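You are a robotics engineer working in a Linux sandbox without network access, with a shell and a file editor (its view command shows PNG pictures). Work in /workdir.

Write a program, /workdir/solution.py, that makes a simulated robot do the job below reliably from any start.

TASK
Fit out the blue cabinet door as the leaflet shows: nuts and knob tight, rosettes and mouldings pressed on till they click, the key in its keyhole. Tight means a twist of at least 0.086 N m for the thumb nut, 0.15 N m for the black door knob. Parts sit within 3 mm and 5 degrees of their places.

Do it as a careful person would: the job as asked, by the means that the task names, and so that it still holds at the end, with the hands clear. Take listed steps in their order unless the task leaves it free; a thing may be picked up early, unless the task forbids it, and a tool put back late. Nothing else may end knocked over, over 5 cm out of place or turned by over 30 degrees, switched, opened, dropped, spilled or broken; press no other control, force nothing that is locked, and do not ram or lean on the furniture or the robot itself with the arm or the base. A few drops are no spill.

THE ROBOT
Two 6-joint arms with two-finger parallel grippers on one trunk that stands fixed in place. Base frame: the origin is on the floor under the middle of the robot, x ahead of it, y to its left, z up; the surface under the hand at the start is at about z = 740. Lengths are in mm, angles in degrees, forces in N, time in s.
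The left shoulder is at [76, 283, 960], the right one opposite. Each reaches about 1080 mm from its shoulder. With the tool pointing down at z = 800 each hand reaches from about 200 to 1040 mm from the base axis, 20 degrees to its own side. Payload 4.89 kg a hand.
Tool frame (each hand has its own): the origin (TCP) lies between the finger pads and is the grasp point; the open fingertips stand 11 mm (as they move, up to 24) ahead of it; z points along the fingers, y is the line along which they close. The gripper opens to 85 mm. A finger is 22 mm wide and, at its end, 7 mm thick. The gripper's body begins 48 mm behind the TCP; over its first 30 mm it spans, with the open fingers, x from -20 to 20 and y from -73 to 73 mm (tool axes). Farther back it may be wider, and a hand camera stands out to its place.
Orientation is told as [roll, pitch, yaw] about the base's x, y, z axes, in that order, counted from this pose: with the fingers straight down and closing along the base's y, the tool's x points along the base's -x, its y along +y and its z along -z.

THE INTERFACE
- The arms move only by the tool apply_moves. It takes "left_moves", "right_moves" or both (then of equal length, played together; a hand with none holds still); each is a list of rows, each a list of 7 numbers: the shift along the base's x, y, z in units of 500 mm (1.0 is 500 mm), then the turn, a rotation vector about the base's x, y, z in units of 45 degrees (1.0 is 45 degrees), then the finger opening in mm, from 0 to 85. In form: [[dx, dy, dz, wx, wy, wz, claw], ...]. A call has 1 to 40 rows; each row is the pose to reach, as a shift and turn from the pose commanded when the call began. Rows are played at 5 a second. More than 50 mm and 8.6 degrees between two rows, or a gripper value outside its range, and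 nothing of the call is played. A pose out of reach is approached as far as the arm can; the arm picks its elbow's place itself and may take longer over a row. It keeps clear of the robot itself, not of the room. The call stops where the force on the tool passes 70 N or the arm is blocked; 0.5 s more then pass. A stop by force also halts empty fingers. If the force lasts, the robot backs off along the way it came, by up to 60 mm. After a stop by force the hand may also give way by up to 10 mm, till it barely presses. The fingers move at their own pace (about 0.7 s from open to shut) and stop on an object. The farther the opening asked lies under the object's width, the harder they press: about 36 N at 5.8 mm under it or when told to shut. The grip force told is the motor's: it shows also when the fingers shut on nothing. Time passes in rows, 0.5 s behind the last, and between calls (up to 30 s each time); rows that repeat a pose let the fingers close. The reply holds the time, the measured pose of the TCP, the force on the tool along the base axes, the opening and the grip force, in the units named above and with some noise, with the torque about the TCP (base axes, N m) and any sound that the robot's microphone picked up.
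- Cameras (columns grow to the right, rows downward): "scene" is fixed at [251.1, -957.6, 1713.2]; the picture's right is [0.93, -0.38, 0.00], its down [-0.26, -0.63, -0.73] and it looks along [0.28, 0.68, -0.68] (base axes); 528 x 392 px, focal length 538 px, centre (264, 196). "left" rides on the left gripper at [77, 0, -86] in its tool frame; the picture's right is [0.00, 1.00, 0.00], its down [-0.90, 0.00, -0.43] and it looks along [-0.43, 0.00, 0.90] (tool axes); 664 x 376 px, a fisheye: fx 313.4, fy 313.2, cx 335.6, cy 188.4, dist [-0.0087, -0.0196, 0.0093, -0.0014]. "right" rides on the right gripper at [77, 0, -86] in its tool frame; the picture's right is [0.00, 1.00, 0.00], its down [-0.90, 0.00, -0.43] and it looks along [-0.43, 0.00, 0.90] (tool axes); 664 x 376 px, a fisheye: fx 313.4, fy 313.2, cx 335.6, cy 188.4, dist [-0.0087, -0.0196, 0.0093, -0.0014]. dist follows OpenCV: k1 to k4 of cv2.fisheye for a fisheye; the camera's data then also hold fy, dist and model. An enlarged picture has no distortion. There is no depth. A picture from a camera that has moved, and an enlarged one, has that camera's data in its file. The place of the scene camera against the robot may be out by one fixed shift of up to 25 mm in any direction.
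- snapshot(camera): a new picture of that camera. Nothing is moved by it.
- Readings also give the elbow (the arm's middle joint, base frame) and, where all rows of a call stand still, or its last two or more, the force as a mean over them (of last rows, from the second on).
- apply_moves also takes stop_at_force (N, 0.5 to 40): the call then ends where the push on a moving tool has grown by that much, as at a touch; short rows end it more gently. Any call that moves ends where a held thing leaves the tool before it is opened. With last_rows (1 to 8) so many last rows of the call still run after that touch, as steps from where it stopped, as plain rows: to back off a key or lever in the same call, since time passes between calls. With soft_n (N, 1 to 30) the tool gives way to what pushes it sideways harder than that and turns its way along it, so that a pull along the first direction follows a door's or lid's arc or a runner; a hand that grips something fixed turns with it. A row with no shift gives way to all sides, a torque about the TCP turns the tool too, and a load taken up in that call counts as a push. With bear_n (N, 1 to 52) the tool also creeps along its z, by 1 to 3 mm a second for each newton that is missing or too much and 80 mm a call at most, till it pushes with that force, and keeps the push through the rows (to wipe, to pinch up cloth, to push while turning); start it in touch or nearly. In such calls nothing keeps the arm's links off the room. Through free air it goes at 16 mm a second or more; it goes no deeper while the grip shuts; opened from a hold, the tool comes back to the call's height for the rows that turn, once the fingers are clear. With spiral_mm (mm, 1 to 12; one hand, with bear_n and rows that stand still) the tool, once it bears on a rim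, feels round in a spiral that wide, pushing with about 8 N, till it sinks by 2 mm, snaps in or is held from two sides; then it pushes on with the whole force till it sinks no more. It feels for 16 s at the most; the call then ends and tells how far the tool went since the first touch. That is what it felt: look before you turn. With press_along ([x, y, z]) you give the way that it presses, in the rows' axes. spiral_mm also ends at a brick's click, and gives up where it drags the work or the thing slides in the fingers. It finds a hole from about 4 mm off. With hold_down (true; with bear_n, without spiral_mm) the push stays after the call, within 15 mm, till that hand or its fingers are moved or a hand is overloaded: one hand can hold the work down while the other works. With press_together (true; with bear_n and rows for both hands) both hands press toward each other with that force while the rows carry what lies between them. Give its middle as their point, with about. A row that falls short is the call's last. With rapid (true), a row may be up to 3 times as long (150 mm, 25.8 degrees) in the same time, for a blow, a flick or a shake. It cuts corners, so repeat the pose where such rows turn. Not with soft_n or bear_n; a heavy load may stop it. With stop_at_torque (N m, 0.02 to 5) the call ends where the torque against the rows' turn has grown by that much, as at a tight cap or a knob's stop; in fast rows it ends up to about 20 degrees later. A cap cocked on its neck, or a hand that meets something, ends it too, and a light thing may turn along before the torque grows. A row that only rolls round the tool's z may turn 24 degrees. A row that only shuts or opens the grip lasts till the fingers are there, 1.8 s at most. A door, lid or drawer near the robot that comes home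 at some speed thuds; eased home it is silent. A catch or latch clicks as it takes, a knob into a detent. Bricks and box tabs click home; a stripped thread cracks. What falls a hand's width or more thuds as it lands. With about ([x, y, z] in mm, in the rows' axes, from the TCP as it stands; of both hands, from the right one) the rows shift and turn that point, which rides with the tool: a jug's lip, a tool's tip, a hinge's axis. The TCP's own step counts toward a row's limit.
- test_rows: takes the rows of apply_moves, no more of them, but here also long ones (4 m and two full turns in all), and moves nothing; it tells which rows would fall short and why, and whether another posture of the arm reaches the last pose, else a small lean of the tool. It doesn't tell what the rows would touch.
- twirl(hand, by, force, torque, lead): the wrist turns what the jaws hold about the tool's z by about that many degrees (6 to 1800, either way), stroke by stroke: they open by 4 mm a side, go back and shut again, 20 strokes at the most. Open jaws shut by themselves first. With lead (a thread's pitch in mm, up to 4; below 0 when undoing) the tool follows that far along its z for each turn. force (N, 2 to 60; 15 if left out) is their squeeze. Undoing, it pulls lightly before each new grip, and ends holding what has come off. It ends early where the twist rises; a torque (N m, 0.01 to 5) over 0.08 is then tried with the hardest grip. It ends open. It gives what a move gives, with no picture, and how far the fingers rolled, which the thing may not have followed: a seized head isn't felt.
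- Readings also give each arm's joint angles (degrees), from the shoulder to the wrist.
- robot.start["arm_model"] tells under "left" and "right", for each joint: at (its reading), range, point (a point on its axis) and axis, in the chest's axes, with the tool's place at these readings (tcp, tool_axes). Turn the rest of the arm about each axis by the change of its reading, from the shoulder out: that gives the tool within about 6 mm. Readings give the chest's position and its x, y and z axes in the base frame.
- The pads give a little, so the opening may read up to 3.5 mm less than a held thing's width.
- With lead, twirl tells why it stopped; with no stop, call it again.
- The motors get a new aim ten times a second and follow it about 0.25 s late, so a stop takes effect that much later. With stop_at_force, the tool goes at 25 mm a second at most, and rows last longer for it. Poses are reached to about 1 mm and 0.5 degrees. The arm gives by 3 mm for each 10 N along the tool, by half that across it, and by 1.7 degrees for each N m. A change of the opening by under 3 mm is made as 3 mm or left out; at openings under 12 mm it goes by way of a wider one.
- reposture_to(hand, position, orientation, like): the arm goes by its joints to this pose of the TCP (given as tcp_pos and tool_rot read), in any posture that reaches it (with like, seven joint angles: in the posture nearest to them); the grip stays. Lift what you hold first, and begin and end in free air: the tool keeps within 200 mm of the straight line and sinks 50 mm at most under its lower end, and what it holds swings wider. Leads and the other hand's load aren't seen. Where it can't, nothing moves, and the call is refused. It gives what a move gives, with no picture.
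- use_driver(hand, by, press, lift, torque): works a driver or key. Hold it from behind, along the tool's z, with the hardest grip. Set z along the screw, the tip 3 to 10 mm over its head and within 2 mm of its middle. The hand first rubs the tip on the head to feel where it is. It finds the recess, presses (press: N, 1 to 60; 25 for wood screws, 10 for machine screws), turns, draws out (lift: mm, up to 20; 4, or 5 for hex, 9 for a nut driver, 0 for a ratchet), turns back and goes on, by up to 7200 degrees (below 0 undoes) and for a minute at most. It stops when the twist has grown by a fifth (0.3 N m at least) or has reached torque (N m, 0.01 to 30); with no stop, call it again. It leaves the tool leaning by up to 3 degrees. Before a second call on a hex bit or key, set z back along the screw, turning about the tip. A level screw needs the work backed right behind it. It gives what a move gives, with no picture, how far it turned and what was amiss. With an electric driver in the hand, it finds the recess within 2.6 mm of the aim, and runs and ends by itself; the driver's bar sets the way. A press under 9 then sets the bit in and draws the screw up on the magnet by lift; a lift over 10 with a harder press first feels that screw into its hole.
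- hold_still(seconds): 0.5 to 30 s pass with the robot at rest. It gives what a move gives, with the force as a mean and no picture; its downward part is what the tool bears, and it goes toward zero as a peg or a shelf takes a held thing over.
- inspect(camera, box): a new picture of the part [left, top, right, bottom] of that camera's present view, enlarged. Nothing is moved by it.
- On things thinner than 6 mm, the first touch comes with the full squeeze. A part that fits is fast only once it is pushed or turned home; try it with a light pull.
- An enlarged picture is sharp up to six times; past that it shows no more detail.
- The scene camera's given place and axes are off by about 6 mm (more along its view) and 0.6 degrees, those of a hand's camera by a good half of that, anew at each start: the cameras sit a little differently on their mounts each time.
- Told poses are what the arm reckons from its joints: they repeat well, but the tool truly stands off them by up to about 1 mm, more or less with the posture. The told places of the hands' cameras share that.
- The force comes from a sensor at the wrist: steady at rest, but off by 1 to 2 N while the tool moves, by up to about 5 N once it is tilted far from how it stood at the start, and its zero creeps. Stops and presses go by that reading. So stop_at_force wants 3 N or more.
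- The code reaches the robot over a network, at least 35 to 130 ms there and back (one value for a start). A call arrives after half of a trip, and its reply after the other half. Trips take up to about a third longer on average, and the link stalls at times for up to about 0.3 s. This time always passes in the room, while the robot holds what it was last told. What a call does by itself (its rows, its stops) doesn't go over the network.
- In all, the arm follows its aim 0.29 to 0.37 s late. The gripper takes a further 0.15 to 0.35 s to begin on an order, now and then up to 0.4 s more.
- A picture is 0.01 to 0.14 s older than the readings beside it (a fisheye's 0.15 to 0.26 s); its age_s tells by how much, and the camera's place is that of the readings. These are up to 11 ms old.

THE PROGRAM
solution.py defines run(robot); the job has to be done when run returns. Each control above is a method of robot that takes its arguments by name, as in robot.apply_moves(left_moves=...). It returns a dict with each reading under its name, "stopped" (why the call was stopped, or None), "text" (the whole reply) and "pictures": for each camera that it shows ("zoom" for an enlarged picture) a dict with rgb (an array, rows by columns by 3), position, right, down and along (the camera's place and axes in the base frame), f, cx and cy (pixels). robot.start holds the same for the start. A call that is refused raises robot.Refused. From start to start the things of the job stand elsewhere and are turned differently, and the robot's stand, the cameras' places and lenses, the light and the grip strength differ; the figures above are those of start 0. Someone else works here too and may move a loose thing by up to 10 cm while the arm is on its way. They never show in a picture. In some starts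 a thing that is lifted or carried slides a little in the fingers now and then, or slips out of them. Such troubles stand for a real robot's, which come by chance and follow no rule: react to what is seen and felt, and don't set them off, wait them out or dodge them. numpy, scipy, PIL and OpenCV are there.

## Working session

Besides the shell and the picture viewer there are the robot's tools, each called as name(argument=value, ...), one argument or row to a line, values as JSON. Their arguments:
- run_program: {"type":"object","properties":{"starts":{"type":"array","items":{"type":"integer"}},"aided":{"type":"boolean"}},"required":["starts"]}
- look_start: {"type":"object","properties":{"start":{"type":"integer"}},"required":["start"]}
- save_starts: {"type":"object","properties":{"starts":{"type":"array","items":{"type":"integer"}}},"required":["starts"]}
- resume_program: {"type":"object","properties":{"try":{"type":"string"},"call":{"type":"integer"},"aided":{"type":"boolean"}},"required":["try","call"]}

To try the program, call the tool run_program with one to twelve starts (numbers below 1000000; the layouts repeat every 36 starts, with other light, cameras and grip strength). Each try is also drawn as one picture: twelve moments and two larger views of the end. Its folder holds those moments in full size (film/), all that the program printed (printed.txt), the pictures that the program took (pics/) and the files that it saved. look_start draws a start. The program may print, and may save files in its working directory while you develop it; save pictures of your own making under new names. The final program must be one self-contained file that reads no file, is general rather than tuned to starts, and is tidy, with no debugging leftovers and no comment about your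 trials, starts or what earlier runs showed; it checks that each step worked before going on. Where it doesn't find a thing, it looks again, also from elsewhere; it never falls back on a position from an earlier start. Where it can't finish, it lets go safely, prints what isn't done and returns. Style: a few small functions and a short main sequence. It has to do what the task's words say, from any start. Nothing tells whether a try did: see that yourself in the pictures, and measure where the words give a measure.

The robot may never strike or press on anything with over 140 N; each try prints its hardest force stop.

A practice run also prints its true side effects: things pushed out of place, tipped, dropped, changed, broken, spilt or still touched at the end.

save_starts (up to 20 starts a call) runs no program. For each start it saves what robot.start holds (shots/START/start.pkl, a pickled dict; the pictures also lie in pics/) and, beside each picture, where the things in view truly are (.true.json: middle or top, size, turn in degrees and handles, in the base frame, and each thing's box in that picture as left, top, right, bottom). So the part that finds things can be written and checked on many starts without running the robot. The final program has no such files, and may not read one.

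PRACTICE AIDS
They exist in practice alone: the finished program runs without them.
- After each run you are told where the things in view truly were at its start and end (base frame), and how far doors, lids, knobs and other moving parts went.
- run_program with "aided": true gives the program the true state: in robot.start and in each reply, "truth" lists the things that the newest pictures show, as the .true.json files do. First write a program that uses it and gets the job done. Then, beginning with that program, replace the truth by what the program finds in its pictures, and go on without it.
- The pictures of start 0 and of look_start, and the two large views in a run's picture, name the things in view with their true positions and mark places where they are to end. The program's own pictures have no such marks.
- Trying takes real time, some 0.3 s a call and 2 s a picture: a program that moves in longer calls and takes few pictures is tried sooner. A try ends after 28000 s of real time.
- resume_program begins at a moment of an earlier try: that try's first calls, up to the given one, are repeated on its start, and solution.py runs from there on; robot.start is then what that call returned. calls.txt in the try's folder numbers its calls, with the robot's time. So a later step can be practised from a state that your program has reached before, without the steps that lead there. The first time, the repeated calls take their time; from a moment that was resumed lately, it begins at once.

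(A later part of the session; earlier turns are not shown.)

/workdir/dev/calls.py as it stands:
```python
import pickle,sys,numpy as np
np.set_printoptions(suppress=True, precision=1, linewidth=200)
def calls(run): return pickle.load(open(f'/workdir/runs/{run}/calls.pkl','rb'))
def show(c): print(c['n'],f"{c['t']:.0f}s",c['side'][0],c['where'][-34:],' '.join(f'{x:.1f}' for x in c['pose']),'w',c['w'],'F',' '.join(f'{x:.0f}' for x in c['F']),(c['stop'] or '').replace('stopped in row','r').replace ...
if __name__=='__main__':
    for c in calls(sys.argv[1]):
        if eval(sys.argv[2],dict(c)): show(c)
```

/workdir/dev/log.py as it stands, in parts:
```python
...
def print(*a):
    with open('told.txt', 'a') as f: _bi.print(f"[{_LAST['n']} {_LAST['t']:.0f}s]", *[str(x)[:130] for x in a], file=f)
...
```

View /tmp/a.png

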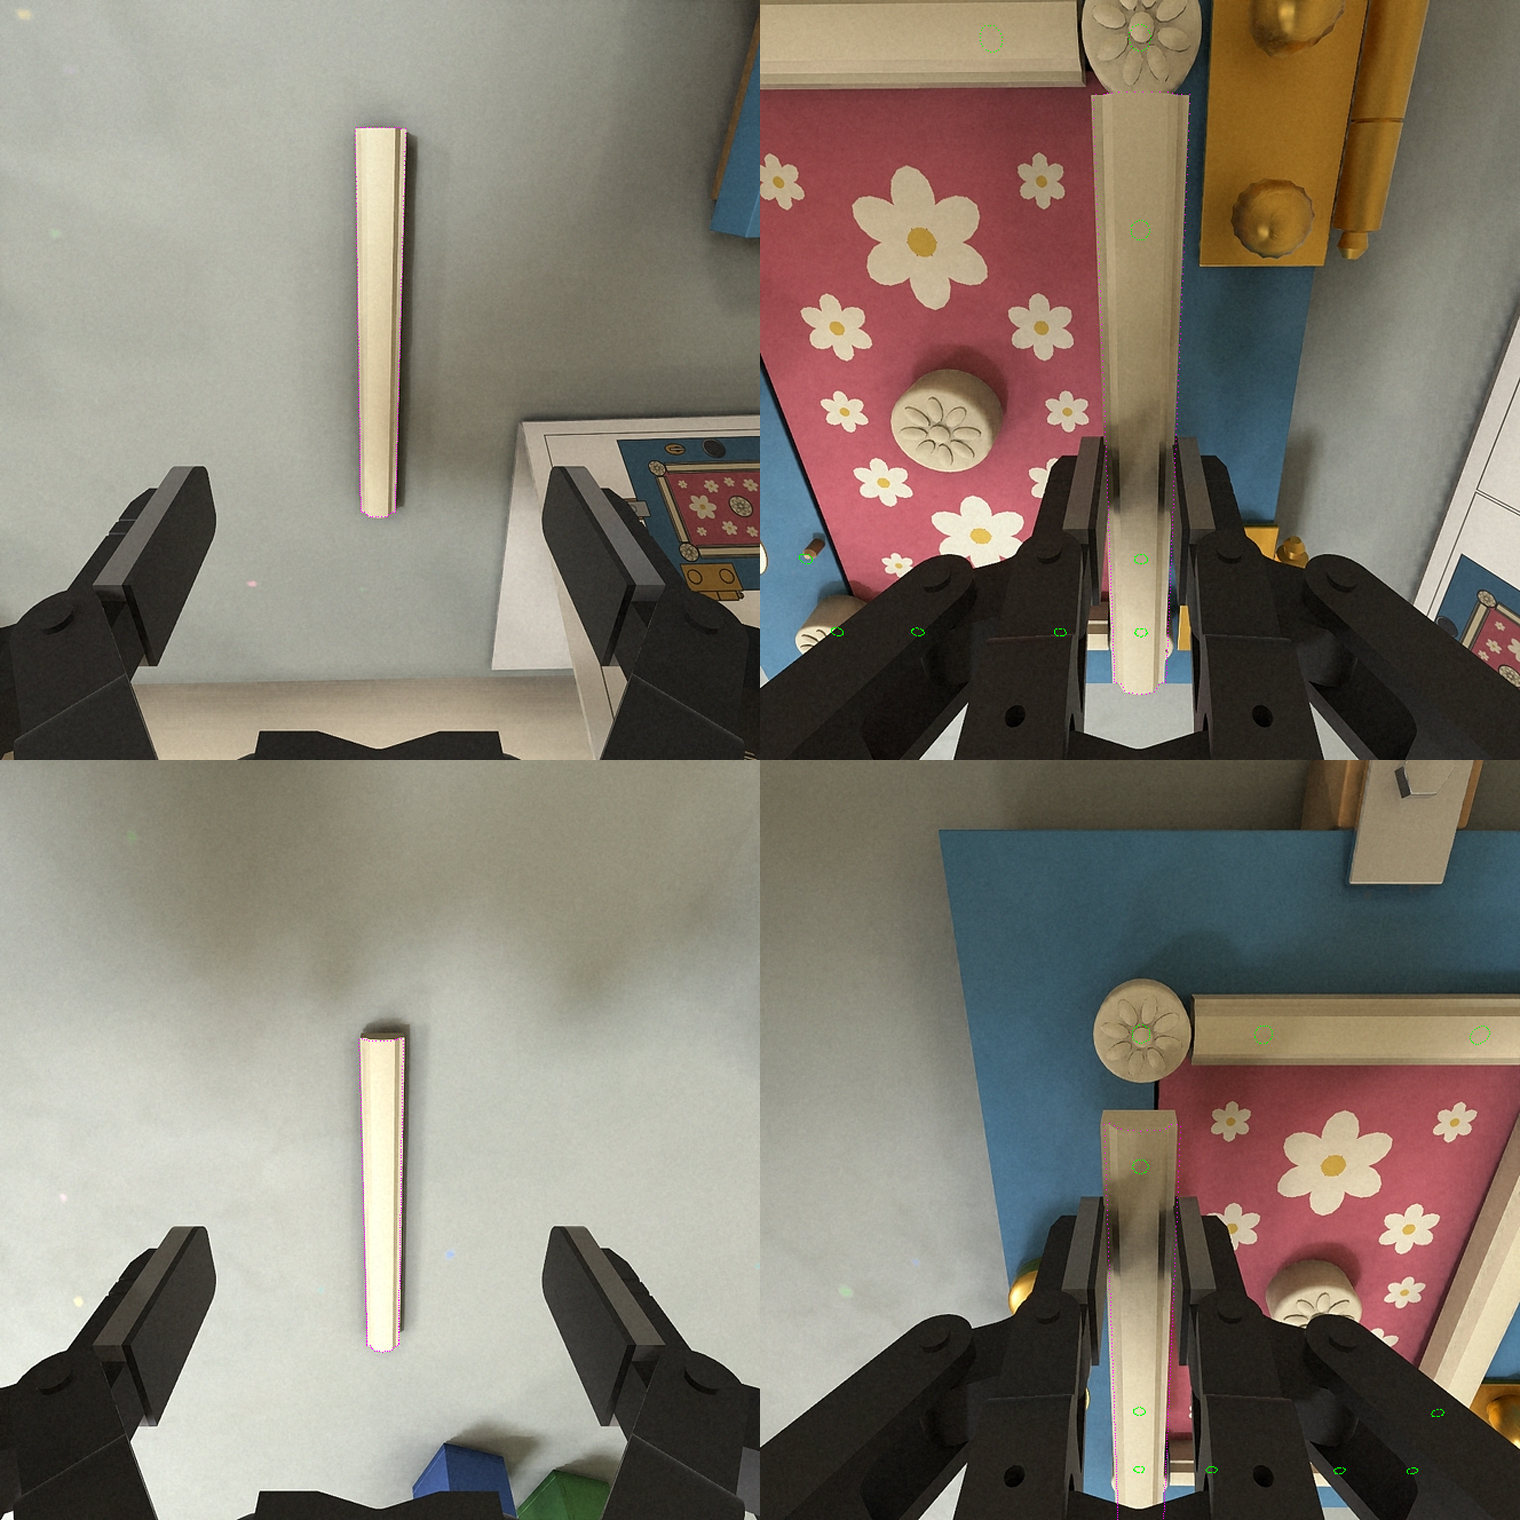

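```bash
cd /workdir/dev; export OMP_NUM_THREADS=1; cat > e2.py <<'EOF'
import glob
from calls import *
for r in sorted(glob.glob('/workdir/runs/0[23]*_start*')):
    n=r.split('/')[-1]
    try: C=calls(n)
    except FileNotFoundError: continue
    for i,c in enumerate(C):
        if any('pop' in e for e in c['extra']): print(n,'POP',c['n'],c['where'][-40:])
        if 'spiral_mm' in c['opts']:
            print(n,c['step'],c['plan'] and c['plan'][0])
            if c['plan'] and 'mould' in c['plan'][0] or c['plan'][0]=='rosette':
                for d in C[i-1:i+5]: show(d)
EOF
python e2.py | cut -c1-220; python calls.py 031_start81 "828<n<845" | cut -c1-200; sed -n '815,822p' ../runs/031_start81/calls.txt | cut -c1-300
```

```text
020_start38 13 short moulding
390 620s r vance/install/install/set_on/lower 671.7 62.0 809.7 0.3 -0.3 0.2 w 18.0 F 3 1 1 r 4 (right hand): TOUCH 
391 637s r dvance/install/install/set_on/stay 674.4 62.2 807.9 0.8 0.6 -2.9 w 18.0 F -15 2 10  ['the right tool went since the first touch: [2.9, 0.2, -1.8]']
392 639s r fit/recover 678.8 59.7 855.0 0.6 0.3 -3.1 w 18.0 F 0 -0 -0  
393 640s r fit/recover/put_down/carry/go 690.4 -39.6 921.7 0.6 0.3 -3.1 w 18.0 F 1 -0 -1  
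394 641s r fit/recover/put_down/carry/go 690.9 -39.8 921.7 0.2 -0.2 -8.4 w 18.0 F -0 1 0  
395 643s r fit/recover/put_down/carry/go 927.1 -336.1 854.6 0.1 -0.2 -8.3 w 18.0 F -0 1 -0  
020_start39 2 thumb nut
020_start39 8 panel
020_start39 8 panel
020_start39 13 short moulding
443 746s r vance/install/install/set_on/lower 769.7 61.9 807.2 0.3 -0.2 0.1 w 17.9 F -0 0 1 r 7 (right hand): TOUCH 
444 763s r dvance/install/install/set_on/stay 771.6 64.3 806.9 0.3 -0.2 -0.3 w 17.9 F -2 2 5  ['the right tool went since the first touch: [1.8, 2.4, -0.3]']
445 765s r fit/recover 772.2 62.2 854.4 -0.1 0.0 -0.6 w 17.9 F -0 0 -0  
446 768s r fit/recover/put_down/carry/go 908.8 -268.5 855.1 -0.1 -0.3 79.3 w 17.9 F -1 0 0  
447 769s r fit/recover/put_down/carry 908.5 -269.2 801.6 -0.1 -0.3 79.2 w 17.9 F -0 -0 1  
448 771s r fit/recover/put_down/lower 908.6 -269.1 781.2 0.0 0.2 79.2 w 17.9 F -0 0 0  
020_start39 13 short moulding
475 809s r vance/install/install/set_on/lower 769.2 62.1 807.0 0.0 0.0 -0.2 w 17.9 F -0 0 1 r 4 (right hand): TOUCH 
476 814s r dvance/install/install/set_on/stay 771.1 64.4 807.0 0.2 0.1 2.5 w 17.9 F -2 -0 1 r 5 (right hand): it sank and bears again, or is held from two sides ['the right tool went since the first touch: [1.9, 2.1, 0.1
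477 816s r fit/recover 770.9 64.4 857.9 0.3 0.1 2.5 w 17.9 F -0 0 -0  
478 819s r fit/recover/put_down/carry/go 908.9 -270.5 853.8 -0.1 0.1 79.2 w 17.9 F -0 -0 0  
479 820s r fit/recover/put_down/carry 908.9 -270.7 801.0 -0.1 0.1 79.1 w 17.9 F -1 0 1  
480 822s r fit/recover/put_down/lower 909.1 -270.9 780.8 -0.1 0.1 79.1 w 17.9 F -0 0 0  
020_start41 8 panel
020_start41 13 short moulding
370 635s r vance/install/install/set_on/lower 719.6 61.7 803.7 -0.1 0.0 -0.1 w 17.9 F 0 -0 2 r 8 (right hand): TOUCH 
371 642s r dvance/install/install/set_on/stay 718.5 61.2 799.4 0.7 -0.2 -0.4 w 17.9 F 2 2 2 r 5 (right hand): it sank and bears again, or is held from two sides ['the right tool went since the first touch: [-0.9, -0.6, 0
372 644s r fit/advance/install/install/stay 719.1 61.9 796.5 0.6 -0.6 -0.4 w 17.9 F -7 -3 34  ['heard: snap']
373 647s r nstall/install/release/let_go/stay 719.1 61.8 797.0 0.5 -0.5 -0.3 w 24.1 F 0 -0 2  
374 648s r nce/install/install/release/let_go 718.4 61.3 798.1 0.6 -0.2 -0.3 w 24.1 F 0 -1 1  
375 649s r nce/install/install/release/let_go 718.5 61.6 857.9 0.6 -0.3 -0.4 w 24.1 F 0 -0 0  
020_start41 POP 390 fit/advance/install/install/set_on/lower
020_start41 14 short moulding
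391 673s r vance/install/install/set_on/lower 719.8 -142.2 803.4 0.2 0.1 -0.2 w 17.9 F -0 -0 1 r 7 (right hand): TOUCH 
392 681s r dvance/install/install/set_on/stay 719.2 -142.8 799.9 0.6 1.4 0.0 w 17.9 F 0 1 2 r 5 (right hand): it sank and bears again, or is held from two sides ['the right tool went since the first touch: [-0.4, -0.5, -
393 684s r fit/advance/install/install/stay 719.4 -142.0 795.9 0.1 0.5 -0.1 w 17.9 F -9 -0 34  ['heard: pop, snap']
394 687s r nstall/install/release/let_go/stay 719.4 -142.0 795.9 -0.1 0.4 -0.1 w 24.1 F 0 -0 0  
395 688s r nce/install/install/release/let_go 718.8 -143.0 799.7 0.3 1.3 -0.1 w 24.1 F 0 -0 0  
396 689s r nce/install/install/release/let_go 718.8 -143.0 858.1 0.4 1.2 -0.1 w 24.1 F -0 0 0  
020_start41 POP 393 fit/advance/install/install/stay
020_start42 12 rosette
485 828s l vance/install/install/set_on/lower 556.0 -42.7 809.9 0.0 0.0 0.2 w 25.5 F -0 0 1 r 3 (left hand): TOUCH 
486 846s l dvance/install/install/set_on/stay 555.6 -42.5 809.5 -0.1 -0.3 -0.4 w 25.5 F -1 -2 8  ['the left tool went since the first touch: [-0.4, 0.3, -0.3]']
487 848s l fit/recover 554.8 -40.9 854.8 0.1 0.2 0.1 w 25.5 F 0 0 -1  
488 851s l fit/recover/put_down/carry/go 398.7 487.8 853.9 0.1 -0.2 0.1 w 25.5 F 0 -0 -0  
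489 852s l fit/recover/put_down/carry 398.4 488.4 801.8 0.1 -0.3 0.1 w 25.5 F 0 -0 0  
490 854s l fit/recover/put_down/lower 398.6 488.6 781.2 0.1 -0.3 0.1 w 25.5 F -0 0 -0  
020_start42 14 short moulding
573 989s r vance/install/install/set_on/lower 619.4 -41.1 809.0 0.1 0.1 0.2 w 18.0 F 0 0 1 r 3 (right hand): TOUCH 
574 1007s r dvance/install/install/set_on/stay 620.0 -40.4 806.9 0.1 0.9 0.4 w 18.0 F -2 0 6  ['the right tool went since the first touch: [0.7, 0.4, -2.1]']
575 1008s r fit/recover 620.1 -40.8 855.3 -0.2 0.5 1.2 w 18.0 F -0 0 -1  
576 1011s r fit/recover/put_down/carry/go 721.0 -162.1 854.1 0.4 0.2 75.3 w 18.0 F -0 1 -0  
577 1012s r fit/recover/put_down/carry 721.3 -162.0 800.5 0.0 0.0 75.7 w 18.0 F 1 -0 -0  
578 1014s r fit/recover/put_down/lower 721.2 -161.9 780.5 0.1 0.0 75.7 w 18.0 F -0 -0 -1  
020_start42 14 short moulding
605 1053s r vance/install/install/set_on/lower 619.7 -41.0 809.8 -0.1 0.0 0.2 w 18.0 F 0 1 2 r 3 (right hand): TOUCH 
606 1070s r dvance/install/install/set_on/stay 624.1 -40.7 806.5 0.1 0.7 0.5 w 18.0 F 0 3 6  ['the right tool went since the first touch: [4.3, 0.3, -3.0]']
607 1072s r fit/recover 624.1 -42.6 855.2 0.0 0.5 0.7 w 18.0 F 0 -0 0  
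608 1075s r fit/recover/put_down/carry/go 721.7 -159.5 854.0 -0.1 0.3 75.2 w 18.0 F 0 0 -0  
609 1076s r fit/recover/put_down/carry 721.5 -158.9 801.2 0.0 -0.3 75.9 w 18.0 F -0 -0 0  
610 1078s r fit/recover/put_down/lower 721.5 -158.7 781.6 0.2 0.2 75.4 w 18.0 F 0 -0 0  
020_start44 13 short moulding
466 788s r vance/install/install/set_on/lower 770.6 61.9 808.4 0.3 -0.1 0.0 w 17.9 F 0 0 1 r 6 (right hand): TOUCH 
467 800s r dvance/install/install/set_on/stay 769.8 62.1 797.3 0.7 -4.6 0.0 w 17.9 F 0 -0 2 r 5 (right hand): it sank and bears again, or is held from two sides ['the right tool went since the first touch: [-1.1, 0.3, -1
468 803s r fit/advance/install/install/stay 769.8 62.2 796.5 1.0 -4.5 -0.1 w 17.9 F -13 -8 34  ['heard: snap']
469 805s r nstall/install/release/let_go/stay 769.8 62.2 796.6 1.1 -4.3 -0.1 w 23.9 F 0 -1 0  
470 806s r nce/install/install/release/let_go 771.4 62.8 797.7 0.7 -4.4 -0.1 w 23.9 F -0 -1 0  
471 808s r nce/install/install/release/let_go 771.3 62.3 858.7 0.7 -4.5 -0.1 w 23.9 F 0 -0 0  
020_start46 10 rosette
389 637s l vance/install/install/set_on/lower 683.2 -90.0 805.8 0.0 0.2 0.1 w 26.0 F 0 -1 1 r 7 (left hand): TOUCH 
390 640s l dvance/install/install/set_on/stay 684.0 -91.2 799.9 -0.4 -0.5 0.1 w 26.0 F -0 -1 2 r 5 (left hand): it sank and bears again, or is held from two sides ['the left tool went since the first touch: [0.6, -1.1, -
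391 643s l fit/advance/install/install/stay 684.5 -91.5 795.9 -0.2 -0.6 0.0 w 26.0 F -5 3 24  ['heard: snap']
392 645s l nstall/install/release/let_go/stay 684.5 -91.6 795.9 -0.2 -0.6 0.0 w 31.9 F 0 -0 0  
393 646s l nce/install/install/release/let_go 684.6 -91.8 803.6 -0.6 -0.5 0.0 w 31.9 F -0 -0 -0  
394 647s l nce/install/install/release/let_go 684.6 -91.8 858.1 -0.6 -0.5 0.0 w 31.9 F 0 -1 -0  
020_start46 12 rosette
433 710s r vance/install/install/set_on/lower 556.2 -91.3 804.6 -0.2 -0.1 0.3 w 26.0 F -0 0 -0 r 7 (right hand): TOUCH 
434 719s r dvance/install/install/set_on/stay 555.4 -92.7 799.9 0.6 -0.2 0.5 w 26.0 F -0 1 1 r 5 (right hand): it sank and bears again, or is held from two sides ['the right tool went since the first touch: [-0.8, -1.3, 
435 721s r fit/advance/install/install/stay 555.9 -92.1 795.9 0.4 -0.3 0.5 w 26.0 F -4 2 24  ['heard: snap']
436 724s r nstall/install/release/let_go/stay 555.9 -92.0 795.9 0.3 -0.3 0.5 w 31.9 F -0 1 0  
437 725s r nce/install/install/release/let_go 555.3 -93.2 805.8 0.3 -0.3 0.5 w 31.9 F -0 1 -1  
438 726s r nce/install/install/release/let_go 555.8 -92.9 858.1 0.5 -0.1 0.5 w 31.9 F -1 0 -1  
020_start46 13 short moulding
454 749s r vance/install/install/set_on/lower 621.4 112.5 808.3 0.2 -0.2 -0.2 w 18.0 F -1 1 2 r 6 (right hand): TOUCH 
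455 766s r dvance/install/install/set_on/stay 619.8 112.3 804.7 0.8 0.3 2.1 w 18.0 F -14 -3 10  ['the right tool went since the first touch: [-1.4, -0.4, -3.2]']
456 768s r fit/recover 623.9 112.0 854.9 0.9 0.1 1.9 w 18.0 F -1 1 -1  
457 771s r fit/recover/put_down/carry/go 742.8 -283.7 853.6 0.0 -0.3 -10.7 w 18.0 F -0 1 -0  
458 772s r fit/recover/put_down/carry 743.8 -283.4 801.5 0.2 -0.2 -10.7 w 18.0 F -1 1 1  
459 774s r fit/recover/put_down/lower 743.8 -283.5 782.3 0.1 -0.1 -10.7 w 18.0 F -0 1 2  
020_start46 17 key
020_start49 8 panel
020_start49 8 panel
020_start49 9 rosette
393 666s l vance/install/install/set_on/lower 784.6 112.2 803.6 -0.1 0.0 0.2 w 26.0 F -1 -0 1 r 8 (left hand): TOUCH 
394 674s l dvance/install/install/set_on/stay 783.3 112.6 799.4 0.1 -0.3 -0.2 w 26.0 F 1 -0 1 r 5 (left hand): it sank and bears again, or is held from two sides ['the left tool went since the first touch: [-1.3, 0.4, -4
395 677s l fit/advance/install/install/stay 783.6 112.5 797.9 0.0 -0.6 -0.2 w 26.0 F -5 1 24  ['heard: snap']
396 680s l nstall/install/release/let_go/stay 783.5 112.5 797.9 0.0 -0.7 -0.2 w 32.0 F -0 -1 -0  
397 681s l nce/install/install/release/let_go 782.8 112.9 804.4 0.0 -0.6 -0.2 w 32.0 F 0 -0 0  
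398 682s l nce/install/install/release/let_go 783.0 112.5 858.4 0.3 -0.4 -0.2 w 32.0 F 0 0 -1  
020_start52 13 short moulding
423 719s r vance/install/install/set_on/lower 733.9 111.7 803.4 0.1 0.1 0.3 w 18.0 F -0 -0 0 r 8 (right hand): TOUCH 
424 725s r dvance/install/install/set_on/stay 732.9 111.3 798.7 0.1 -0.6 0.5 w 18.0 F 1 0 -0 r 5 (right hand): it sank and bears again, or is held from two sides ['the right tool went since the first touch: [-0.9, -0.2, 
425 727s r nstall/install/release/let_go/stay 733.0 111.3 798.7 0.1 -0.5 0.5 w 24.4 F 0 0 -0  
426 728s r nce/install/install/release/let_go 732.6 111.4 818.5 0.1 -0.5 0.5 w 24.4 F 0 -0 -0  
427 729s r nce/install/install/release/let_go 732.7 111.3 857.5 0.1 -0.5 0.5 w 24.4 F 0 0 0  
428 733s r ll/install/<genexpr>/press_home/go 330.3 -399.0 1059.4 0.2 -0.1 0.1 w 24.4 F 1 0 0  
022_start0 15 long moulding
551 1694s r expr>/advance/install/set_on/lower 684.0 -40.2 802.1 0.0 -0.2 89.9 w 18.0 F 0 1 -1 r 8 (right hand): TOUCH 
552 1712s r nexpr>/advance/install/set_on/stay 684.1 -38.5 797.1 -0.3 0.5 88.3 w 18.3 F -6 -5 12  ['the right tool went since the first touch: [-0.4, 1.5, -1.7]']
553 1714s r fit/<genexpr>/advance/install/stay 684.1 -38.0 795.9 -0.5 0.4 88.1 w 18.3 F -15 -9 36  
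554 1716s r dvance/install/release/let_go/stay 684.0 -38.1 796.2 -0.3 0.4 88.4 w 23.9 F 0 -0 -1  
555 1718s r pr>/advance/install/release/let_go 685.7 -36.4 800.4 -0.1 0.1 86.9 w 23.9 F 1 0 -0  
556 1719s r dvance/install/release/let_go/lift 685.9 -36.6 858.8 -0.1 0.1 86.9 w 23.9 F 0 0 -1  
022_start4 9 rosette
769 2290s r expr>/advance/install/set_on/lower 733.9 62.5 804.7 0.0 -0.2 0.0 w 25.8 F -1 -1 1 r 8 (right hand): TOUCH 
770 2297s r nexpr>/advance/install/set_on/stay 733.4 61.3 800.2 0.5 0.4 0.1 w 25.8 F -1 -0 1 r 5 (right hand): it sank and bears again, or is held from two sides ['the right tool went since the first touch: [-0.4, -1.1, 
771 2300s r fit/<genexpr>/advance/install/stay 733.3 61.8 799.0 0.7 0.1 0.1 w 25.8 F -5 -2 25  ['heard: snap']
772 2303s r dvance/install/release/let_go/stay 733.3 61.7 799.0 0.7 0.1 0.1 w 32.0 F -1 -1 1  
773 2304s r pr>/advance/install/release/let_go 733.0 61.3 805.3 0.7 0.1 0.1 w 32.0 F -1 -1 0  
774 2305s r dvance/install/release/let_go/lift 732.6 61.1 857.8 0.6 0.6 0.1 w 32.0 F -1 -2 0  
022_start4 16 long moulding
950 2603s r expr>/advance/install/set_on/lower 605.9 -94.1 804.0 0.3 0.3 -90.3 w 18.0 F -1 -2 1 r 7 (right hand): TOUCH 
951 2605s r nexpr>/advance/install/set_on/stay 606.1 -94.7 799.4 0.0 0.4 -89.8 w 18.0 F -1 -1 3 r 5 (right hand): it sank and bears again, or is held from two sides ['the right tool went since the first touch: [-0.1, -0.
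952 2607s r dvance/install/release/let_go/stay 606.1 -94.5 798.3 0.0 0.4 -89.8 w 24.5 F -1 -1 0  
953 2608s r pr>/advance/install/release/let_go 606.0 -94.4 817.5 0.0 0.4 -89.8 w 24.5 F -1 -1 0  
954 2609s r dvance/install/release/let_go/lift 605.8 -94.6 857.6 0.1 0.4 -89.8 w 24.5 F -1 -1 -0  
955 2612s r xpr>/advance/install/press_home/go 605.3 -39.5 864.3 -0.2 0.3 0.0 w 0.0 F -1 -2 0  
023_start1 12 rosette
847 1563s l expr>/advance/install/set_on/lower 655.8 -142.1 805.0 -0.1 -0.3 -29.8 w 25.6 F 0 -0 2 r 7 (left hand): TOUCH 
848 1569s l nexpr>/advance/install/set_on/stay 657.4 -141.5 800.4 -0.4 0.5 -30.5 w 25.6 F -2 -1 3 r 5 (left hand): it sank and bears again, or is held from two sides ['the left tool went since the first touch: [1.2, 0.5,
849 1572s l fit/<genexpr>/advance/install/stay 657.6 -142.2 796.8 -0.3 0.3 -30.5 w 25.6 F -7 1 24  ['heard: snap']
850 1574s l dvance/install/release/let_go/stay 657.6 -142.2 796.8 -0.3 0.4 -30.5 w 32.4 F -1 -0 1  
851 1575s l pr>/advance/install/release/let_go 657.7 -141.4 805.3 -0.3 0.4 -30.5 w 32.4 F -0 -0 1  
852 1577s l dvance/install/release/let_go/lift 657.7 -141.3 857.1 -0.3 0.4 -30.5 w 32.4 F -1 -0 1  
023_start1 14 short moulding
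919 1692s r expr>/advance/install/set_on/lower 719.7 -142.2 803.4 0.1 -0.1 0.0 w 18.0 F 1 -0 -1 r 7 (right hand): TOUCH 
920 1698s r nexpr>/advance/install/set_on/stay 720.3 -141.3 799.5 -0.5 0.3 0.1 w 18.0 F -0 -0 1 r 5 (right hand): it sank and bears again, or is held from two sides ['the right tool went since the first touch: [0.4, 0.8,
921 1700s r fit/<genexpr>/advance/install/stay 720.3 -141.5 796.1 -0.7 0.0 0.0 w 18.0 F -10 -4 34  ['heard: snap']
922 1703s r dvance/install/release/let_go/stay 720.3 -141.5 796.1 -0.8 0.0 0.0 w 24.0 F 0 -1 0  
923 1704s r pr>/advance/install/release/let_go 720.6 -140.5 799.6 -0.7 0.4 0.0 w 24.0 F 1 -1 0  
924 1705s r dvance/install/release/let_go/lift 720.4 -140.6 858.1 -0.7 0.4 0.0 w 24.0 F 1 0 -2  
023_start1 15 long moulding
1009 1877s l expr>/advance/install/set_on/lower 785.3 -40.8 808.0 0.3 -0.4 -90.0 w 18.0 F -1 0 3 r 6 (left hand): TOUCH 
1010 1882s l nexpr>/advance/install/set_on/stay 784.9 -40.0 798.6 -0.1 2.4 -89.9 w 18.0 F -1 -0 2 r 5 (left hand): it sank and bears again, or is held from two sides ['the left tool went since the first touch: [-0.6, 1.1
1011 1884s l fit/<genexpr>/advance/install/stay 784.6 -39.6 797.3 0.5 2.0 -89.9 w 18.0 F -10 4 33  ['heard: snap']
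1012 1887s l dvance/install/release/let_go/stay 784.6 -39.6 797.3 0.6 2.0 -89.8 w 24.0 F -1 0 1  
1013 1888s l pr>/advance/install/release/let_go 784.8 -39.9 798.9 0.1 2.1 -89.8 w 24.0 F -1 -1 1  
1014 1890s l dvance/install/release/let_go/lift 784.8 -40.0 858.3 0.1 2.1 -89.8 w 24.0 F -1 -0 1  
023_start15 8 panel
023_start15 12 rosette
648 1137s l expr>/advance/install/set_on/lower 654.6 -141.8 803.4 -0.1 0.3 45.1 w 25.6 F -0 -1 -0 r 7 (left hand): TOUCH 
649 1142s l nexpr>/advance/install/set_on/stay 655.8 -142.2 799.8 0.4 0.4 44.6 w 25.6 F -2 1 2 r 5 (left hand): it sank and bears again, or is held from two sides ['the left tool went since the first touch: [0.9, -0.6, 0
< truncated lines 154-856 >
...F 0 0 -0  
686 2051s r fit/<genexpr>/advance/aim/go 628.8 -284.4 853.8 -0.3 -0.3 89.2 w 85.1 F 0 1 -0  
031_start46 16 long moulding
701 2072s r expr>/advance/install/set_on/lower 556.5 64.2 803.0 0.1 0.1 90.1 w 18.0 F -0 -0 -0 r 7 (right hand): TOUCH 
702 2089s r nexpr>/advance/install/set_on/stay 555.3 64.6 797.4 -0.6 0.3 92.4 w 18.7 F 2 -2 8  ['the right tool went since the first touch: [-1.1, 0.2, -1.1]']
703 2092s r dvance/install/release/let_go/stay 555.3 64.5 797.8 -0.6 0.3 92.1 w 23.5 F 0 0 0  
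704 2093s r dvance/install/release/let_go/lift 553.2 65.0 854.0 -0.6 0.2 93.6 w 23.5 F -0 -0 -0  
705 2096s r xpr>/advance/install/press_home/go 555.9 10.1 865.0 0.2 -0.1 0.0 w 0.0 F -1 0 -0  
706 2099s r >/advance/install/press_home/lower 555.8 9.8 825.0 0.1 -0.1 0.2 w 0.0 F -0 -0 0  
031_start49 6 backplate
031_start49 8 panel
031_start49 12 rosette
497 1697s l expr>/advance/install/set_on/lower 655.5 -92.3 804.5 0.0 0.0 45.0 w 25.6 F 1 0 1 r 8 (left hand): TOUCH 
498 1704s l nexpr>/advance/install/set_on/stay 655.3 -90.8 799.7 -0.7 0.1 44.9 w 25.6 F 1 -1 1 r 5 (left hand): it sank and bears again, or is held from two sides ['the left tool went since the first touch: [-0.1, 1.1, 0
499 1707s l fit/<genexpr>/advance/install/stay 655.7 -91.4 796.0 -0.8 0.0 44.8 w 25.6 F -4 1 26  ['heard: snap']
500 1709s l dvance/install/release/let_go/stay 655.7 -91.4 796.0 -0.6 0.0 44.8 w 31.6 F -0 -1 1  
501 1710s l dvance/install/release/let_go/lift 655.1 -90.7 845.5 -0.6 0.0 44.8 w 31.6 F 0 -0 -0  
502 1714s l fit/<genexpr>/advance/aim/go 330.3 294.4 1059.9 0.1 -0.2 0.1 w 31.6 F -0 -1 -0  
031_start52 5 thumb nut
031_start52 12 rosette
1289 3446s l expr>/advance/install/set_on/lower 706.0 -92.2 804.2 0.0 0.0 45.3 w 25.5 F 1 0 0 r 6 (left hand): TOUCH 
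1290 3453s l nexpr>/advance/install/set_on/stay 706.0 -91.2 799.8 -0.7 -0.1 45.4 w 25.5 F 1 -0 0 r 5 (left hand): it sank and bears again, or is held from two sides ['the left tool went since the first touch: [-0.4, 0.7,
1291 3456s l fit/<genexpr>/advance/install/stay 706.4 -91.5 796.7 -0.9 -0.2 45.4 w 25.5 F -3 2 26  ['heard: snap']
1292 3458s l dvance/install/release/let_go/stay 707.1 -92.0 795.8 -0.8 -0.1 45.4 w 32.5 F -0 -0 -0  
1293 3459s l dvance/install/release/let_go/lift 706.2 -91.2 844.7 -0.5 0.0 45.4 w 31.9 F -0 -0 -0  
1294 3462s l fit/<genexpr>/advance/aim/go 571.8 -41.2 853.9 -0.1 -0.1 0.0 w 85.3 F 1 -0 -0  
031_start52 14 short moulding
1331 3522s r expr>/advance/install/set_on/lower 770.9 -92.3 807.1 0.0 -0.6 0.0 w 18.0 F 2 -0 2 r 7 (right hand): TOUCH 
1332 3530s r nexpr>/advance/install/set_on/stay 769.7 -92.1 798.3 -0.1 3.3 0.5 w 18.0 F 2 -0 2 r 5 (right hand): it sank and bears again, or is held from two sides ['the right tool went since the first touch: [-1.1, 0.5,
1333 3532s r fit/<genexpr>/advance/install/stay 770.2 -92.2 796.3 -0.2 2.7 0.5 w 18.0 F -5 -2 36  ['heard: snap']
1334 3535s r dvance/install/release/let_go/stay 770.1 -92.2 796.3 -0.2 2.7 0.5 w 24.1 F 2 0 1  
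1335 3536s r dvance/install/release/let_go/lift 768.3 -92.7 840.5 0.0 3.1 0.5 w 24.1 F 2 0 1  
1336 3539s r fit/<genexpr>/advance/aim/go 892.3 -301.1 854.2 0.0 0.2 69.2 w 85.3 F 2 0 1  
031_start52 15 long moulding
1351 3559s r expr>/advance/install/set_on/lower 834.8 9.9 803.2 0.0 -0.3 89.8 w 18.0 F 2 0 1 r 8 (right hand): TOUCH 
1352 3573s r nexpr>/advance/install/set_on/stay 834.2 9.8 798.0 0.5 0.1 91.3 w 18.3 F 2 0 2 r 5 (right hand): it sank and bears again, or is held from two sides ['the right tool went since the first touch: [-0.2, 0.1, -0
1353 3576s r fit/<genexpr>/advance/install/stay 834.3 10.1 796.0 0.1 0.1 91.1 w 18.0 F -9 -5 34  ['heard: snap']
1354 3578s r dvance/install/release/let_go/stay 834.2 10.1 795.9 0.0 0.1 91.0 w 24.1 F 2 -0 2  
1355 3579s r dvance/install/release/let_go/lift 834.3 10.3 838.4 0.5 0.1 91.5 w 24.1 F 2 -0 1  
1356 3584s r fit/<genexpr>/advance/aim/go 795.2 -253.0 851.2 0.2 0.1 -54.4 w 85.3 F 2 0 1  
031_start52 16 long moulding
1373 3609s r expr>/advance/install/set_on/lower 706.6 -43.8 802.9 0.1 -0.1 90.0 w 18.0 F 2 -0 2 r 8 (right hand): TOUCH 
1374 3616s r nexpr>/advance/install/set_on/stay 705.4 -44.1 798.8 0.0 0.5 89.4 w 18.0 F 2 2 2 r 5 (right hand): it sank and bears again, or is held from two sides ['the right tool went since the first touch: [-1.0, -0.7,
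1375 3618s r dvance/install/release/let_go/stay 705.3 -44.3 798.6 0.0 0.5 89.4 w 24.4 F 2 0 1  
1376 3619s r dvance/install/release/let_go/lift 705.4 -44.2 857.6 0.0 0.4 89.4 w 24.4 F 2 -0 1  
1377 3622s r xpr>/advance/install/press_home/go 706.8 9.6 865.1 0.2 0.0 0.0 w 0.0 F 2 -0 1  
1378 3625s r >/advance/install/press_home/lower 706.8 9.3 824.6 0.1 0.0 0.1 w 0.0 F 2 0 2  
031_start53 12 rosette
518 1669s r expr>/advance/install/set_on/lower 555.1 -142.7 805.5 -0.1 0.0 45.0 w 26.0 F 0 -1 1 r 6 (right hand): TOUCH 
519 1675s r nexpr>/advance/install/set_on/stay 557.3 -142.5 800.3 0.4 0.7 45.0 w 26.0 F -1 -0 1 r 5 (right hand): it sank and bears again, or is held from two sides ['the right tool went since the first touch: [1.3, 0.2,
520 1678s r fit/<genexpr>/advance/install/stay 557.8 -142.1 796.0 0.2 0.5 45.0 w 25.7 F -7 -3 25  
521 1680s r dvance/install/release/let_go/stay 558.1 -142.2 795.6 0.2 0.5 45.0 w 31.6 F -0 -1 0  
522 1681s r dvance/install/release/let_go/lift 557.7 -142.8 849.0 0.6 0.7 45.0 w 31.6 F -0 -1 -0  
523 1684s r xpr>/advance/install/press_home/go 556.7 -141.9 867.0 -0.1 -0.1 0.0 w 0.0 F -0 -1 -0  
031_start53 15 long moulding
715 2073s l expr>/advance/install/set_on/lower 683.7 -40.7 803.2 0.1 -0.1 90.4 w 18.0 F -0 -0 1 r 8 (left hand): TOUCH 
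716 2091s l nexpr>/advance/install/set_on/stay 684.0 -41.2 798.0 0.0 0.2 91.4 w 18.3 F -2 -6 7  ['the left tool went since the first touch: [-0.1, 0.0, -0.9]']
717 2094s l fit/<genexpr>/advance/install/stay 683.8 -40.8 795.8 -0.4 0.3 91.7 w 18.3 F -13 -1 35  ['heard: snap']
718 2096s l dvance/install/release/let_go/stay 683.7 -40.8 795.8 -0.4 0.2 91.2 w 23.9 F -0 -0 1  
719 2098s l dvance/install/release/let_go/lift 684.6 -38.3 842.5 -0.4 0.2 92.7 w 23.9 F -0 0 1  
720 2101s l fit/<genexpr>/advance/aim/go 330.4 294.8 1058.6 0.1 -0.5 -0.4 w 23.9 F -0 -0 1  
031_start75 2 thumb nut
031_start75 4 thumb nut
031_start75 11 rosette
731 2196s l expr>/advance/install/set_on/lower 705.8 61.8 804.2 -0.2 -0.1 -44.9 w 25.7 F 1 -0 0 r 6 (left hand): TOUCH 
732 2202s l nexpr>/advance/install/set_on/stay 706.9 62.2 799.7 -0.5 0.4 -45.0 w 25.7 F -1 -0 2 r 5 (left hand): it sank and bears again, or is held from two sides ['the left tool went since the first touch: [1.1, 0.5, 0
733 2205s l fit/<genexpr>/advance/install/stay 707.0 61.5 796.2 0.0 0.1 -45.0 w 25.7 F -8 0 25  ['heard: snap']
734 2207s l dvance/install/release/let_go/stay 706.9 61.4 796.2 0.0 0.0 -45.0 w 32.5 F 1 -0 0  
735 2208s l dvance/install/release/let_go/lift 707.4 61.9 845.9 -0.5 0.3 -45.0 w 32.5 F 0 0 0  
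736 2218s l xpr>/advance/make_reachable/aim/go 841.0 464.1 857.9 0.0 -28.0 45.2 w 85.2 F 1 0 1  
031_start75 12 rosette
782 2295s r expr>/advance/install/set_on/lower 704.5 -143.0 804.2 -0.1 -0.2 45.1 w 25.7 F 0 -0 -0 r 8 (right hand): TOUCH 
783 2300s r nexpr>/advance/install/set_on/stay 705.1 -141.7 800.6 -0.2 0.6 44.5 w 25.7 F -0 -1 2 r 5 (right hand): it sank and bears again, or is held from two sides ['the right tool went since the first touch: [0.5, 1.3
784 2303s r fit/<genexpr>/advance/install/stay 706.0 -142.0 795.4 0.0 0.3 44.7 w 25.7 F -7 -3 24  ['heard: snap']
785 2305s r dvance/install/release/let_go/stay 705.7 -141.9 794.5 0.1 0.3 44.7 w 32.5 F -1 -0 1  
786 2306s r dvance/install/release/let_go/lift 704.9 -141.6 846.8 0.0 0.2 44.6 w 32.5 F -0 -0 -1  
787 2308s r fit/<genexpr>/advance/aim/go 907.3 -270.3 853.6 0.1 0.3 79.3 w 85.2 F 0 -0 -1  
031_start75 14 short moulding
962 2606s r expr>/advance/install/set_on/lower 751.6 -142.1 803.2 0.2 0.1 0.0 w 18.0 F -0 0 -0 r 8 (right hand): TOUCH 
963 2624s r nexpr>/advance/install/set_on/stay 751.3 -141.6 798.2 -1.1 -0.5 -0.2 w 18.0 F -10 -3 8  ['the right tool went since the first touch: [-0.2, 0.6, -0.6]']
964 2627s r fit/<genexpr>/advance/install/stay 752.4 -141.4 795.3 -1.1 -0.5 -0.3 w 18.0 F -12 -4 34  
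965 2629s r dvance/install/release/let_go/stay 752.4 -141.7 795.6 -1.1 -0.5 -0.3 w 24.5 F 0 0 -1  
966 2631s r dvance/install/release/let_go/lift 754.0 -140.7 841.0 -1.0 -0.6 -0.3 w 24.5 F 0 0 -1  
967 2632s r xpr>/advance/install/press_home/go 769.3 -143.1 865.3 0.1 -0.3 -14.8 w 0.0 F 0 0 -0  
031_start75 15 long moulding
1063 2816s r expr>/advance/install/set_on/lower 833.6 -40.5 803.4 -0.1 0.1 -90.2 w 18.0 F 0 0 -1 r 8 (right hand): TOUCH 
1064 2822s r nexpr>/advance/install/set_on/stay 832.9 -40.4 799.7 0.7 0.2 -90.1 w 18.0 F 2 1 0 r 5 (right hand): it sank and bears again, or is held from two sides ['the right tool went since the first touch: [-0.9, 0.0,
1065 2824s r fit/<genexpr>/advance/install/stay 833.2 -39.8 795.0 1.1 0.3 -90.0 w 18.0 F -7 -1 34  ['heard: snap']
1066 2827s r dvance/install/release/let_go/stay 833.2 -39.8 795.0 1.0 0.2 -90.0 w 23.9 F 0 -0 -0  
1067 2828s r dvance/install/release/let_go/lift 832.9 -40.4 837.9 0.5 0.1 -90.0 w 23.9 F 0 -0 -1  
1068 2832s r fit/<genexpr>/advance/aim/go 909.8 -389.8 853.9 0.2 0.2 -81.7 w 85.2 F 0 0 -1  
031_start75 17 key
031_start81 4 thumb nut
031_start81 8 panel
031_start81 11 rosette
732 2214s l expr>/advance/install/set_on/lower 605.4 61.4 804.8 0.1 0.1 -44.9 w 25.4 F -0 -0 0 r 7 (left hand): TOUCH 
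733 2220s l nexpr>/advance/install/set_on/stay 606.0 63.0 799.9 -0.5 0.0 -45.0 w 25.4 F -0 -2 1 r 5 (left hand): it sank and bears again, or is held from two sides ['the left tool went since the first touch: [0.2, 1.3, -
734 2223s l fit/<genexpr>/advance/install/stay 606.0 62.2 796.3 -0.3 -0.3 -45.0 w 25.7 F -5 -2 24  ['heard: snap']
735 2225s l dvance/install/release/let_go/stay 605.9 62.2 796.3 -0.2 -0.2 -45.0 w 32.4 F -0 -1 0  
736 2226s l dvance/install/release/let_go/lift 606.0 63.4 847.2 -0.4 0.2 -45.0 w 32.4 F -0 -1 -1  
737 2229s l fit/<genexpr>/advance/aim/go 647.9 174.9 854.4 0.0 -0.1 -30.2 w 85.0 F -0 -1 -0  
031_start81 12 rosette
752 2250s l expr>/advance/install/set_on/lower 606.2 -142.7 804.0 -0.1 -0.1 45.0 w 26.1 F -0 -1 -0 r 8 (left hand): TOUCH 
753 2257s l nexpr>/advance/install/set_on/stay 605.3 -142.4 800.1 -0.5 -0.2 45.0 w 26.1 F 1 -0 0 r 5 (left hand): it sank and bears again, or is held from two sides ['the left tool went since the first touch: [-0.7, 0.5,
754 2259s l fit/<genexpr>/advance/install/stay 605.6 -142.4 796.3 -0.7 -0.3 45.0 w 26.1 F -3 3 25  ['heard: snap']
755 2262s l dvance/install/release/let_go/stay 605.7 -142.4 796.3 -0.5 -0.3 45.0 w 32.0 F -0 -1 0  
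756 2263s l dvance/install/release/let_go/lift 605.4 -142.2 845.9 -0.6 -0.3 45.0 w 32.0 F -0 -0 -1  
757 2266s l fit/<genexpr>/advance/aim/go 329.8 294.6 1059.8 0.3 -0.2 0.0 w 32.0 F -0 -1 -1  
031_start81 15 long moulding
811 2352s r expr>/advance/install/set_on/lower 733.6 -39.9 803.8 -0.1 -0.1 -90.0 w 17.9 F 0 0 1 r 8 (right hand): TOUCH 
812 2370s r nexpr>/advance/install/set_on/stay 733.6 -38.9 798.3 1.0 -0.2 -87.5 w 18.7 F 13 4 4  ['the right tool went since the first touch: [-0.5, 0.8, -1.2]']
813 2373s r fit/<genexpr>/advance/install/stay 733.6 -39.4 796.0 1.3 0.2 -87.3 w 18.7 F 4 -1 34  ['heard: snap']
814 2375s r dvance/install/release/let_go/stay 733.7 -39.4 796.0 1.1 0.1 -87.9 w 24.2 F 0 0 1  
815 2377s r dvance/install/release/let_go/lift 729.4 -39.5 839.5 0.5 -0.1 -85.9 w 24.2 F 0 0 0  ['heard: pop']
816 2379s r fit/<genexpr>/advance/aim/go 433.4 -301.2 853.7 0.1 0.2 -69.3 w 85.0 F 0 0 0  
031_start81 POP 815 xpr>/advance/install/release/let_go/lift
031_start91 11 rosette
572 1854s l expr>/advance/install/set_on/lower 656.6 61.7 802.2 0.1 -0.1 -44.8 w 26.0 F -1 -2 -0 r 9 (left hand): TOUCH 
573 1860s l nexpr>/advance/install/set_on/stay 656.5 60.6 799.8 0.5 0.5 -45.3 w 26.0 F -1 0 1 r 5 (left hand): it sank and bears again, or is held from two sides ['the left tool went since the first touch: [-0.2, -1.1, 0
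574 1862s l fit/<genexpr>/advance/install/stay 657.1 60.9 796.1 0.2 0.3 -45.4 w 26.0 F -8 4 27  ['heard: snap']
575 1865s l dvance/install/release/let_go/stay 657.1 60.9 796.1 0.1 0.3 -45.4 w 31.9 F -2 -1 0  
576 1866s l dvance/install/release/let_go/lift 656.3 61.3 846.2 0.1 0.3 -45.4 w 31.9 F -1 -1 -1  
577 1868s l fit/<genexpr>/advance/aim/go 700.2 189.7 854.9 0.1 0.0 0.0 w 85.3 F -2 -1 -0  
031_start91 12 rosette
592 1889s l expr>/advance/install/set_on/lower 656.8 -141.9 803.7 -0.1 0.4 45.0 w 25.6 F -2 -1 0 r 8 (left hand): TOUCH 
593 1895s l nexpr>/advance/install/set_on/stay 655.6 -142.2 799.4 -0.3 -0.7 45.2 w 25.2 F 0 -0 1 r 5 (left hand): it sank and bears again, or is held from two sides ['the left tool went since the first touch: [-1.1, -0.2
594 1898s l fit/<genexpr>/advance/install/stay 656.0 -142.0 796.2 -0.2 -0.7 45.3 w 25.6 F -7 4 26  ['heard: snap']
595 1901s l dvance/install/release/let_go/stay 656.0 -141.9 796.3 -0.3 -0.6 45.3 w 32.3 F -1 -1 0  
596 1902s l dvance/install/release/let_go/lift 655.6 -141.8 845.6 -0.3 -0.6 45.3 w 32.3 F -1 -1 -0  
597 1904s l fit/<genexpr>/advance/aim/go 518.8 -165.9 853.4 0.2 0.0 -0.3 w 84.8 F -1 -1 0  
829 2396s r expr>/advance/install/set_on/lower 605.6 13.9 817.6 -0.2 0.0 -89.8 w 17.9 F 0 0 1  
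830 2398s r expr>/advance/install/set_on/lower 605.4 14.8 809.2 0.3 -0.2 -89.8 w 17.9 F -0 0 1  
831 2400s r expr>/advance/install/set_on/lower 605.7 14.9 799.1 0.2 -0.3 -89.8 w 17.9 F 0 0 2 r 11 (right hand): TOUCH 
832 2402s r dvance/install/release/let_go/stay 605.7 14.8 799.2 0.4 0.2 -89.8 w 24.6 F 0 0 1  
833 2403s r dvance/install/release/let_go/lift 605.1 14.5 857.7 0.4 0.2 -89.8 w 24.6 F 0 0 1  
834 2407s r xpr>/advance/install/press_home/go 605.4 -40.9 865.6 0.1 0.1 -0.3 w 0.0 F 0 0 0  
835 2409s r >/advance/install/press_home/lower 604.7 -40.6 824.4 0.1 0.1 -0.3 w 0.0 F 0 0 1  
836 2410s r >/advance/install/press_home/lower 604.9 -40.6 815.8 0.1 0.1 -0.3 w 0.0 F 0 0 1  
837 2412s r >/advance/install/press_home/lower 605.0 -40.5 810.4 -0.4 0.3 0.2 w 0.0 F 0 0 2 r 7 (right hand): TOUCH 
838 2415s r r>/advance/install/press_home/stay 605.1 -40.8 808.8 -0.3 -0.2 0.2 w 0.0 F -10 -5 36  ['heard: snap']
839 2417s r nce/install/press_home/let_go/stay 605.2 -40.8 808.8 -0.3 -0.2 0.2 w 0.0 F -9 -5 36  
840 2418s r nce/install/press_home/let_go/lift 605.2 -40.7 842.0 -0.3 0.0 0.2 w 0.0 F 0 1 0  
841 2421s r e/examine/scan_round/look_round/go 329.5 -399.4 1060.2 0.1 -0.1 -0.3 w 0.0 F 0 0 1  
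842 2426s l e/examine/scan_round/look_round/go 900.4 307.9 885.9 0.0 -0.2 -160.9 w 84.6 F -1 -0 0  
843 2427s l scan_round/look_round/picture/stay 900.3 308.0 885.4 0.1 -0.1 -160.8 w 84.6 F -1 -0 0  
815 2376.7 s apply_moves
816 2379.3 s apply_moves
817 2380.2 s apply_moves
818 2380.3 s inspect
819 2382.2 s apply_moves
820 2383.2 s apply_moves
821 2385.2 s apply_moves
822 2387.2 s apply_moves
```

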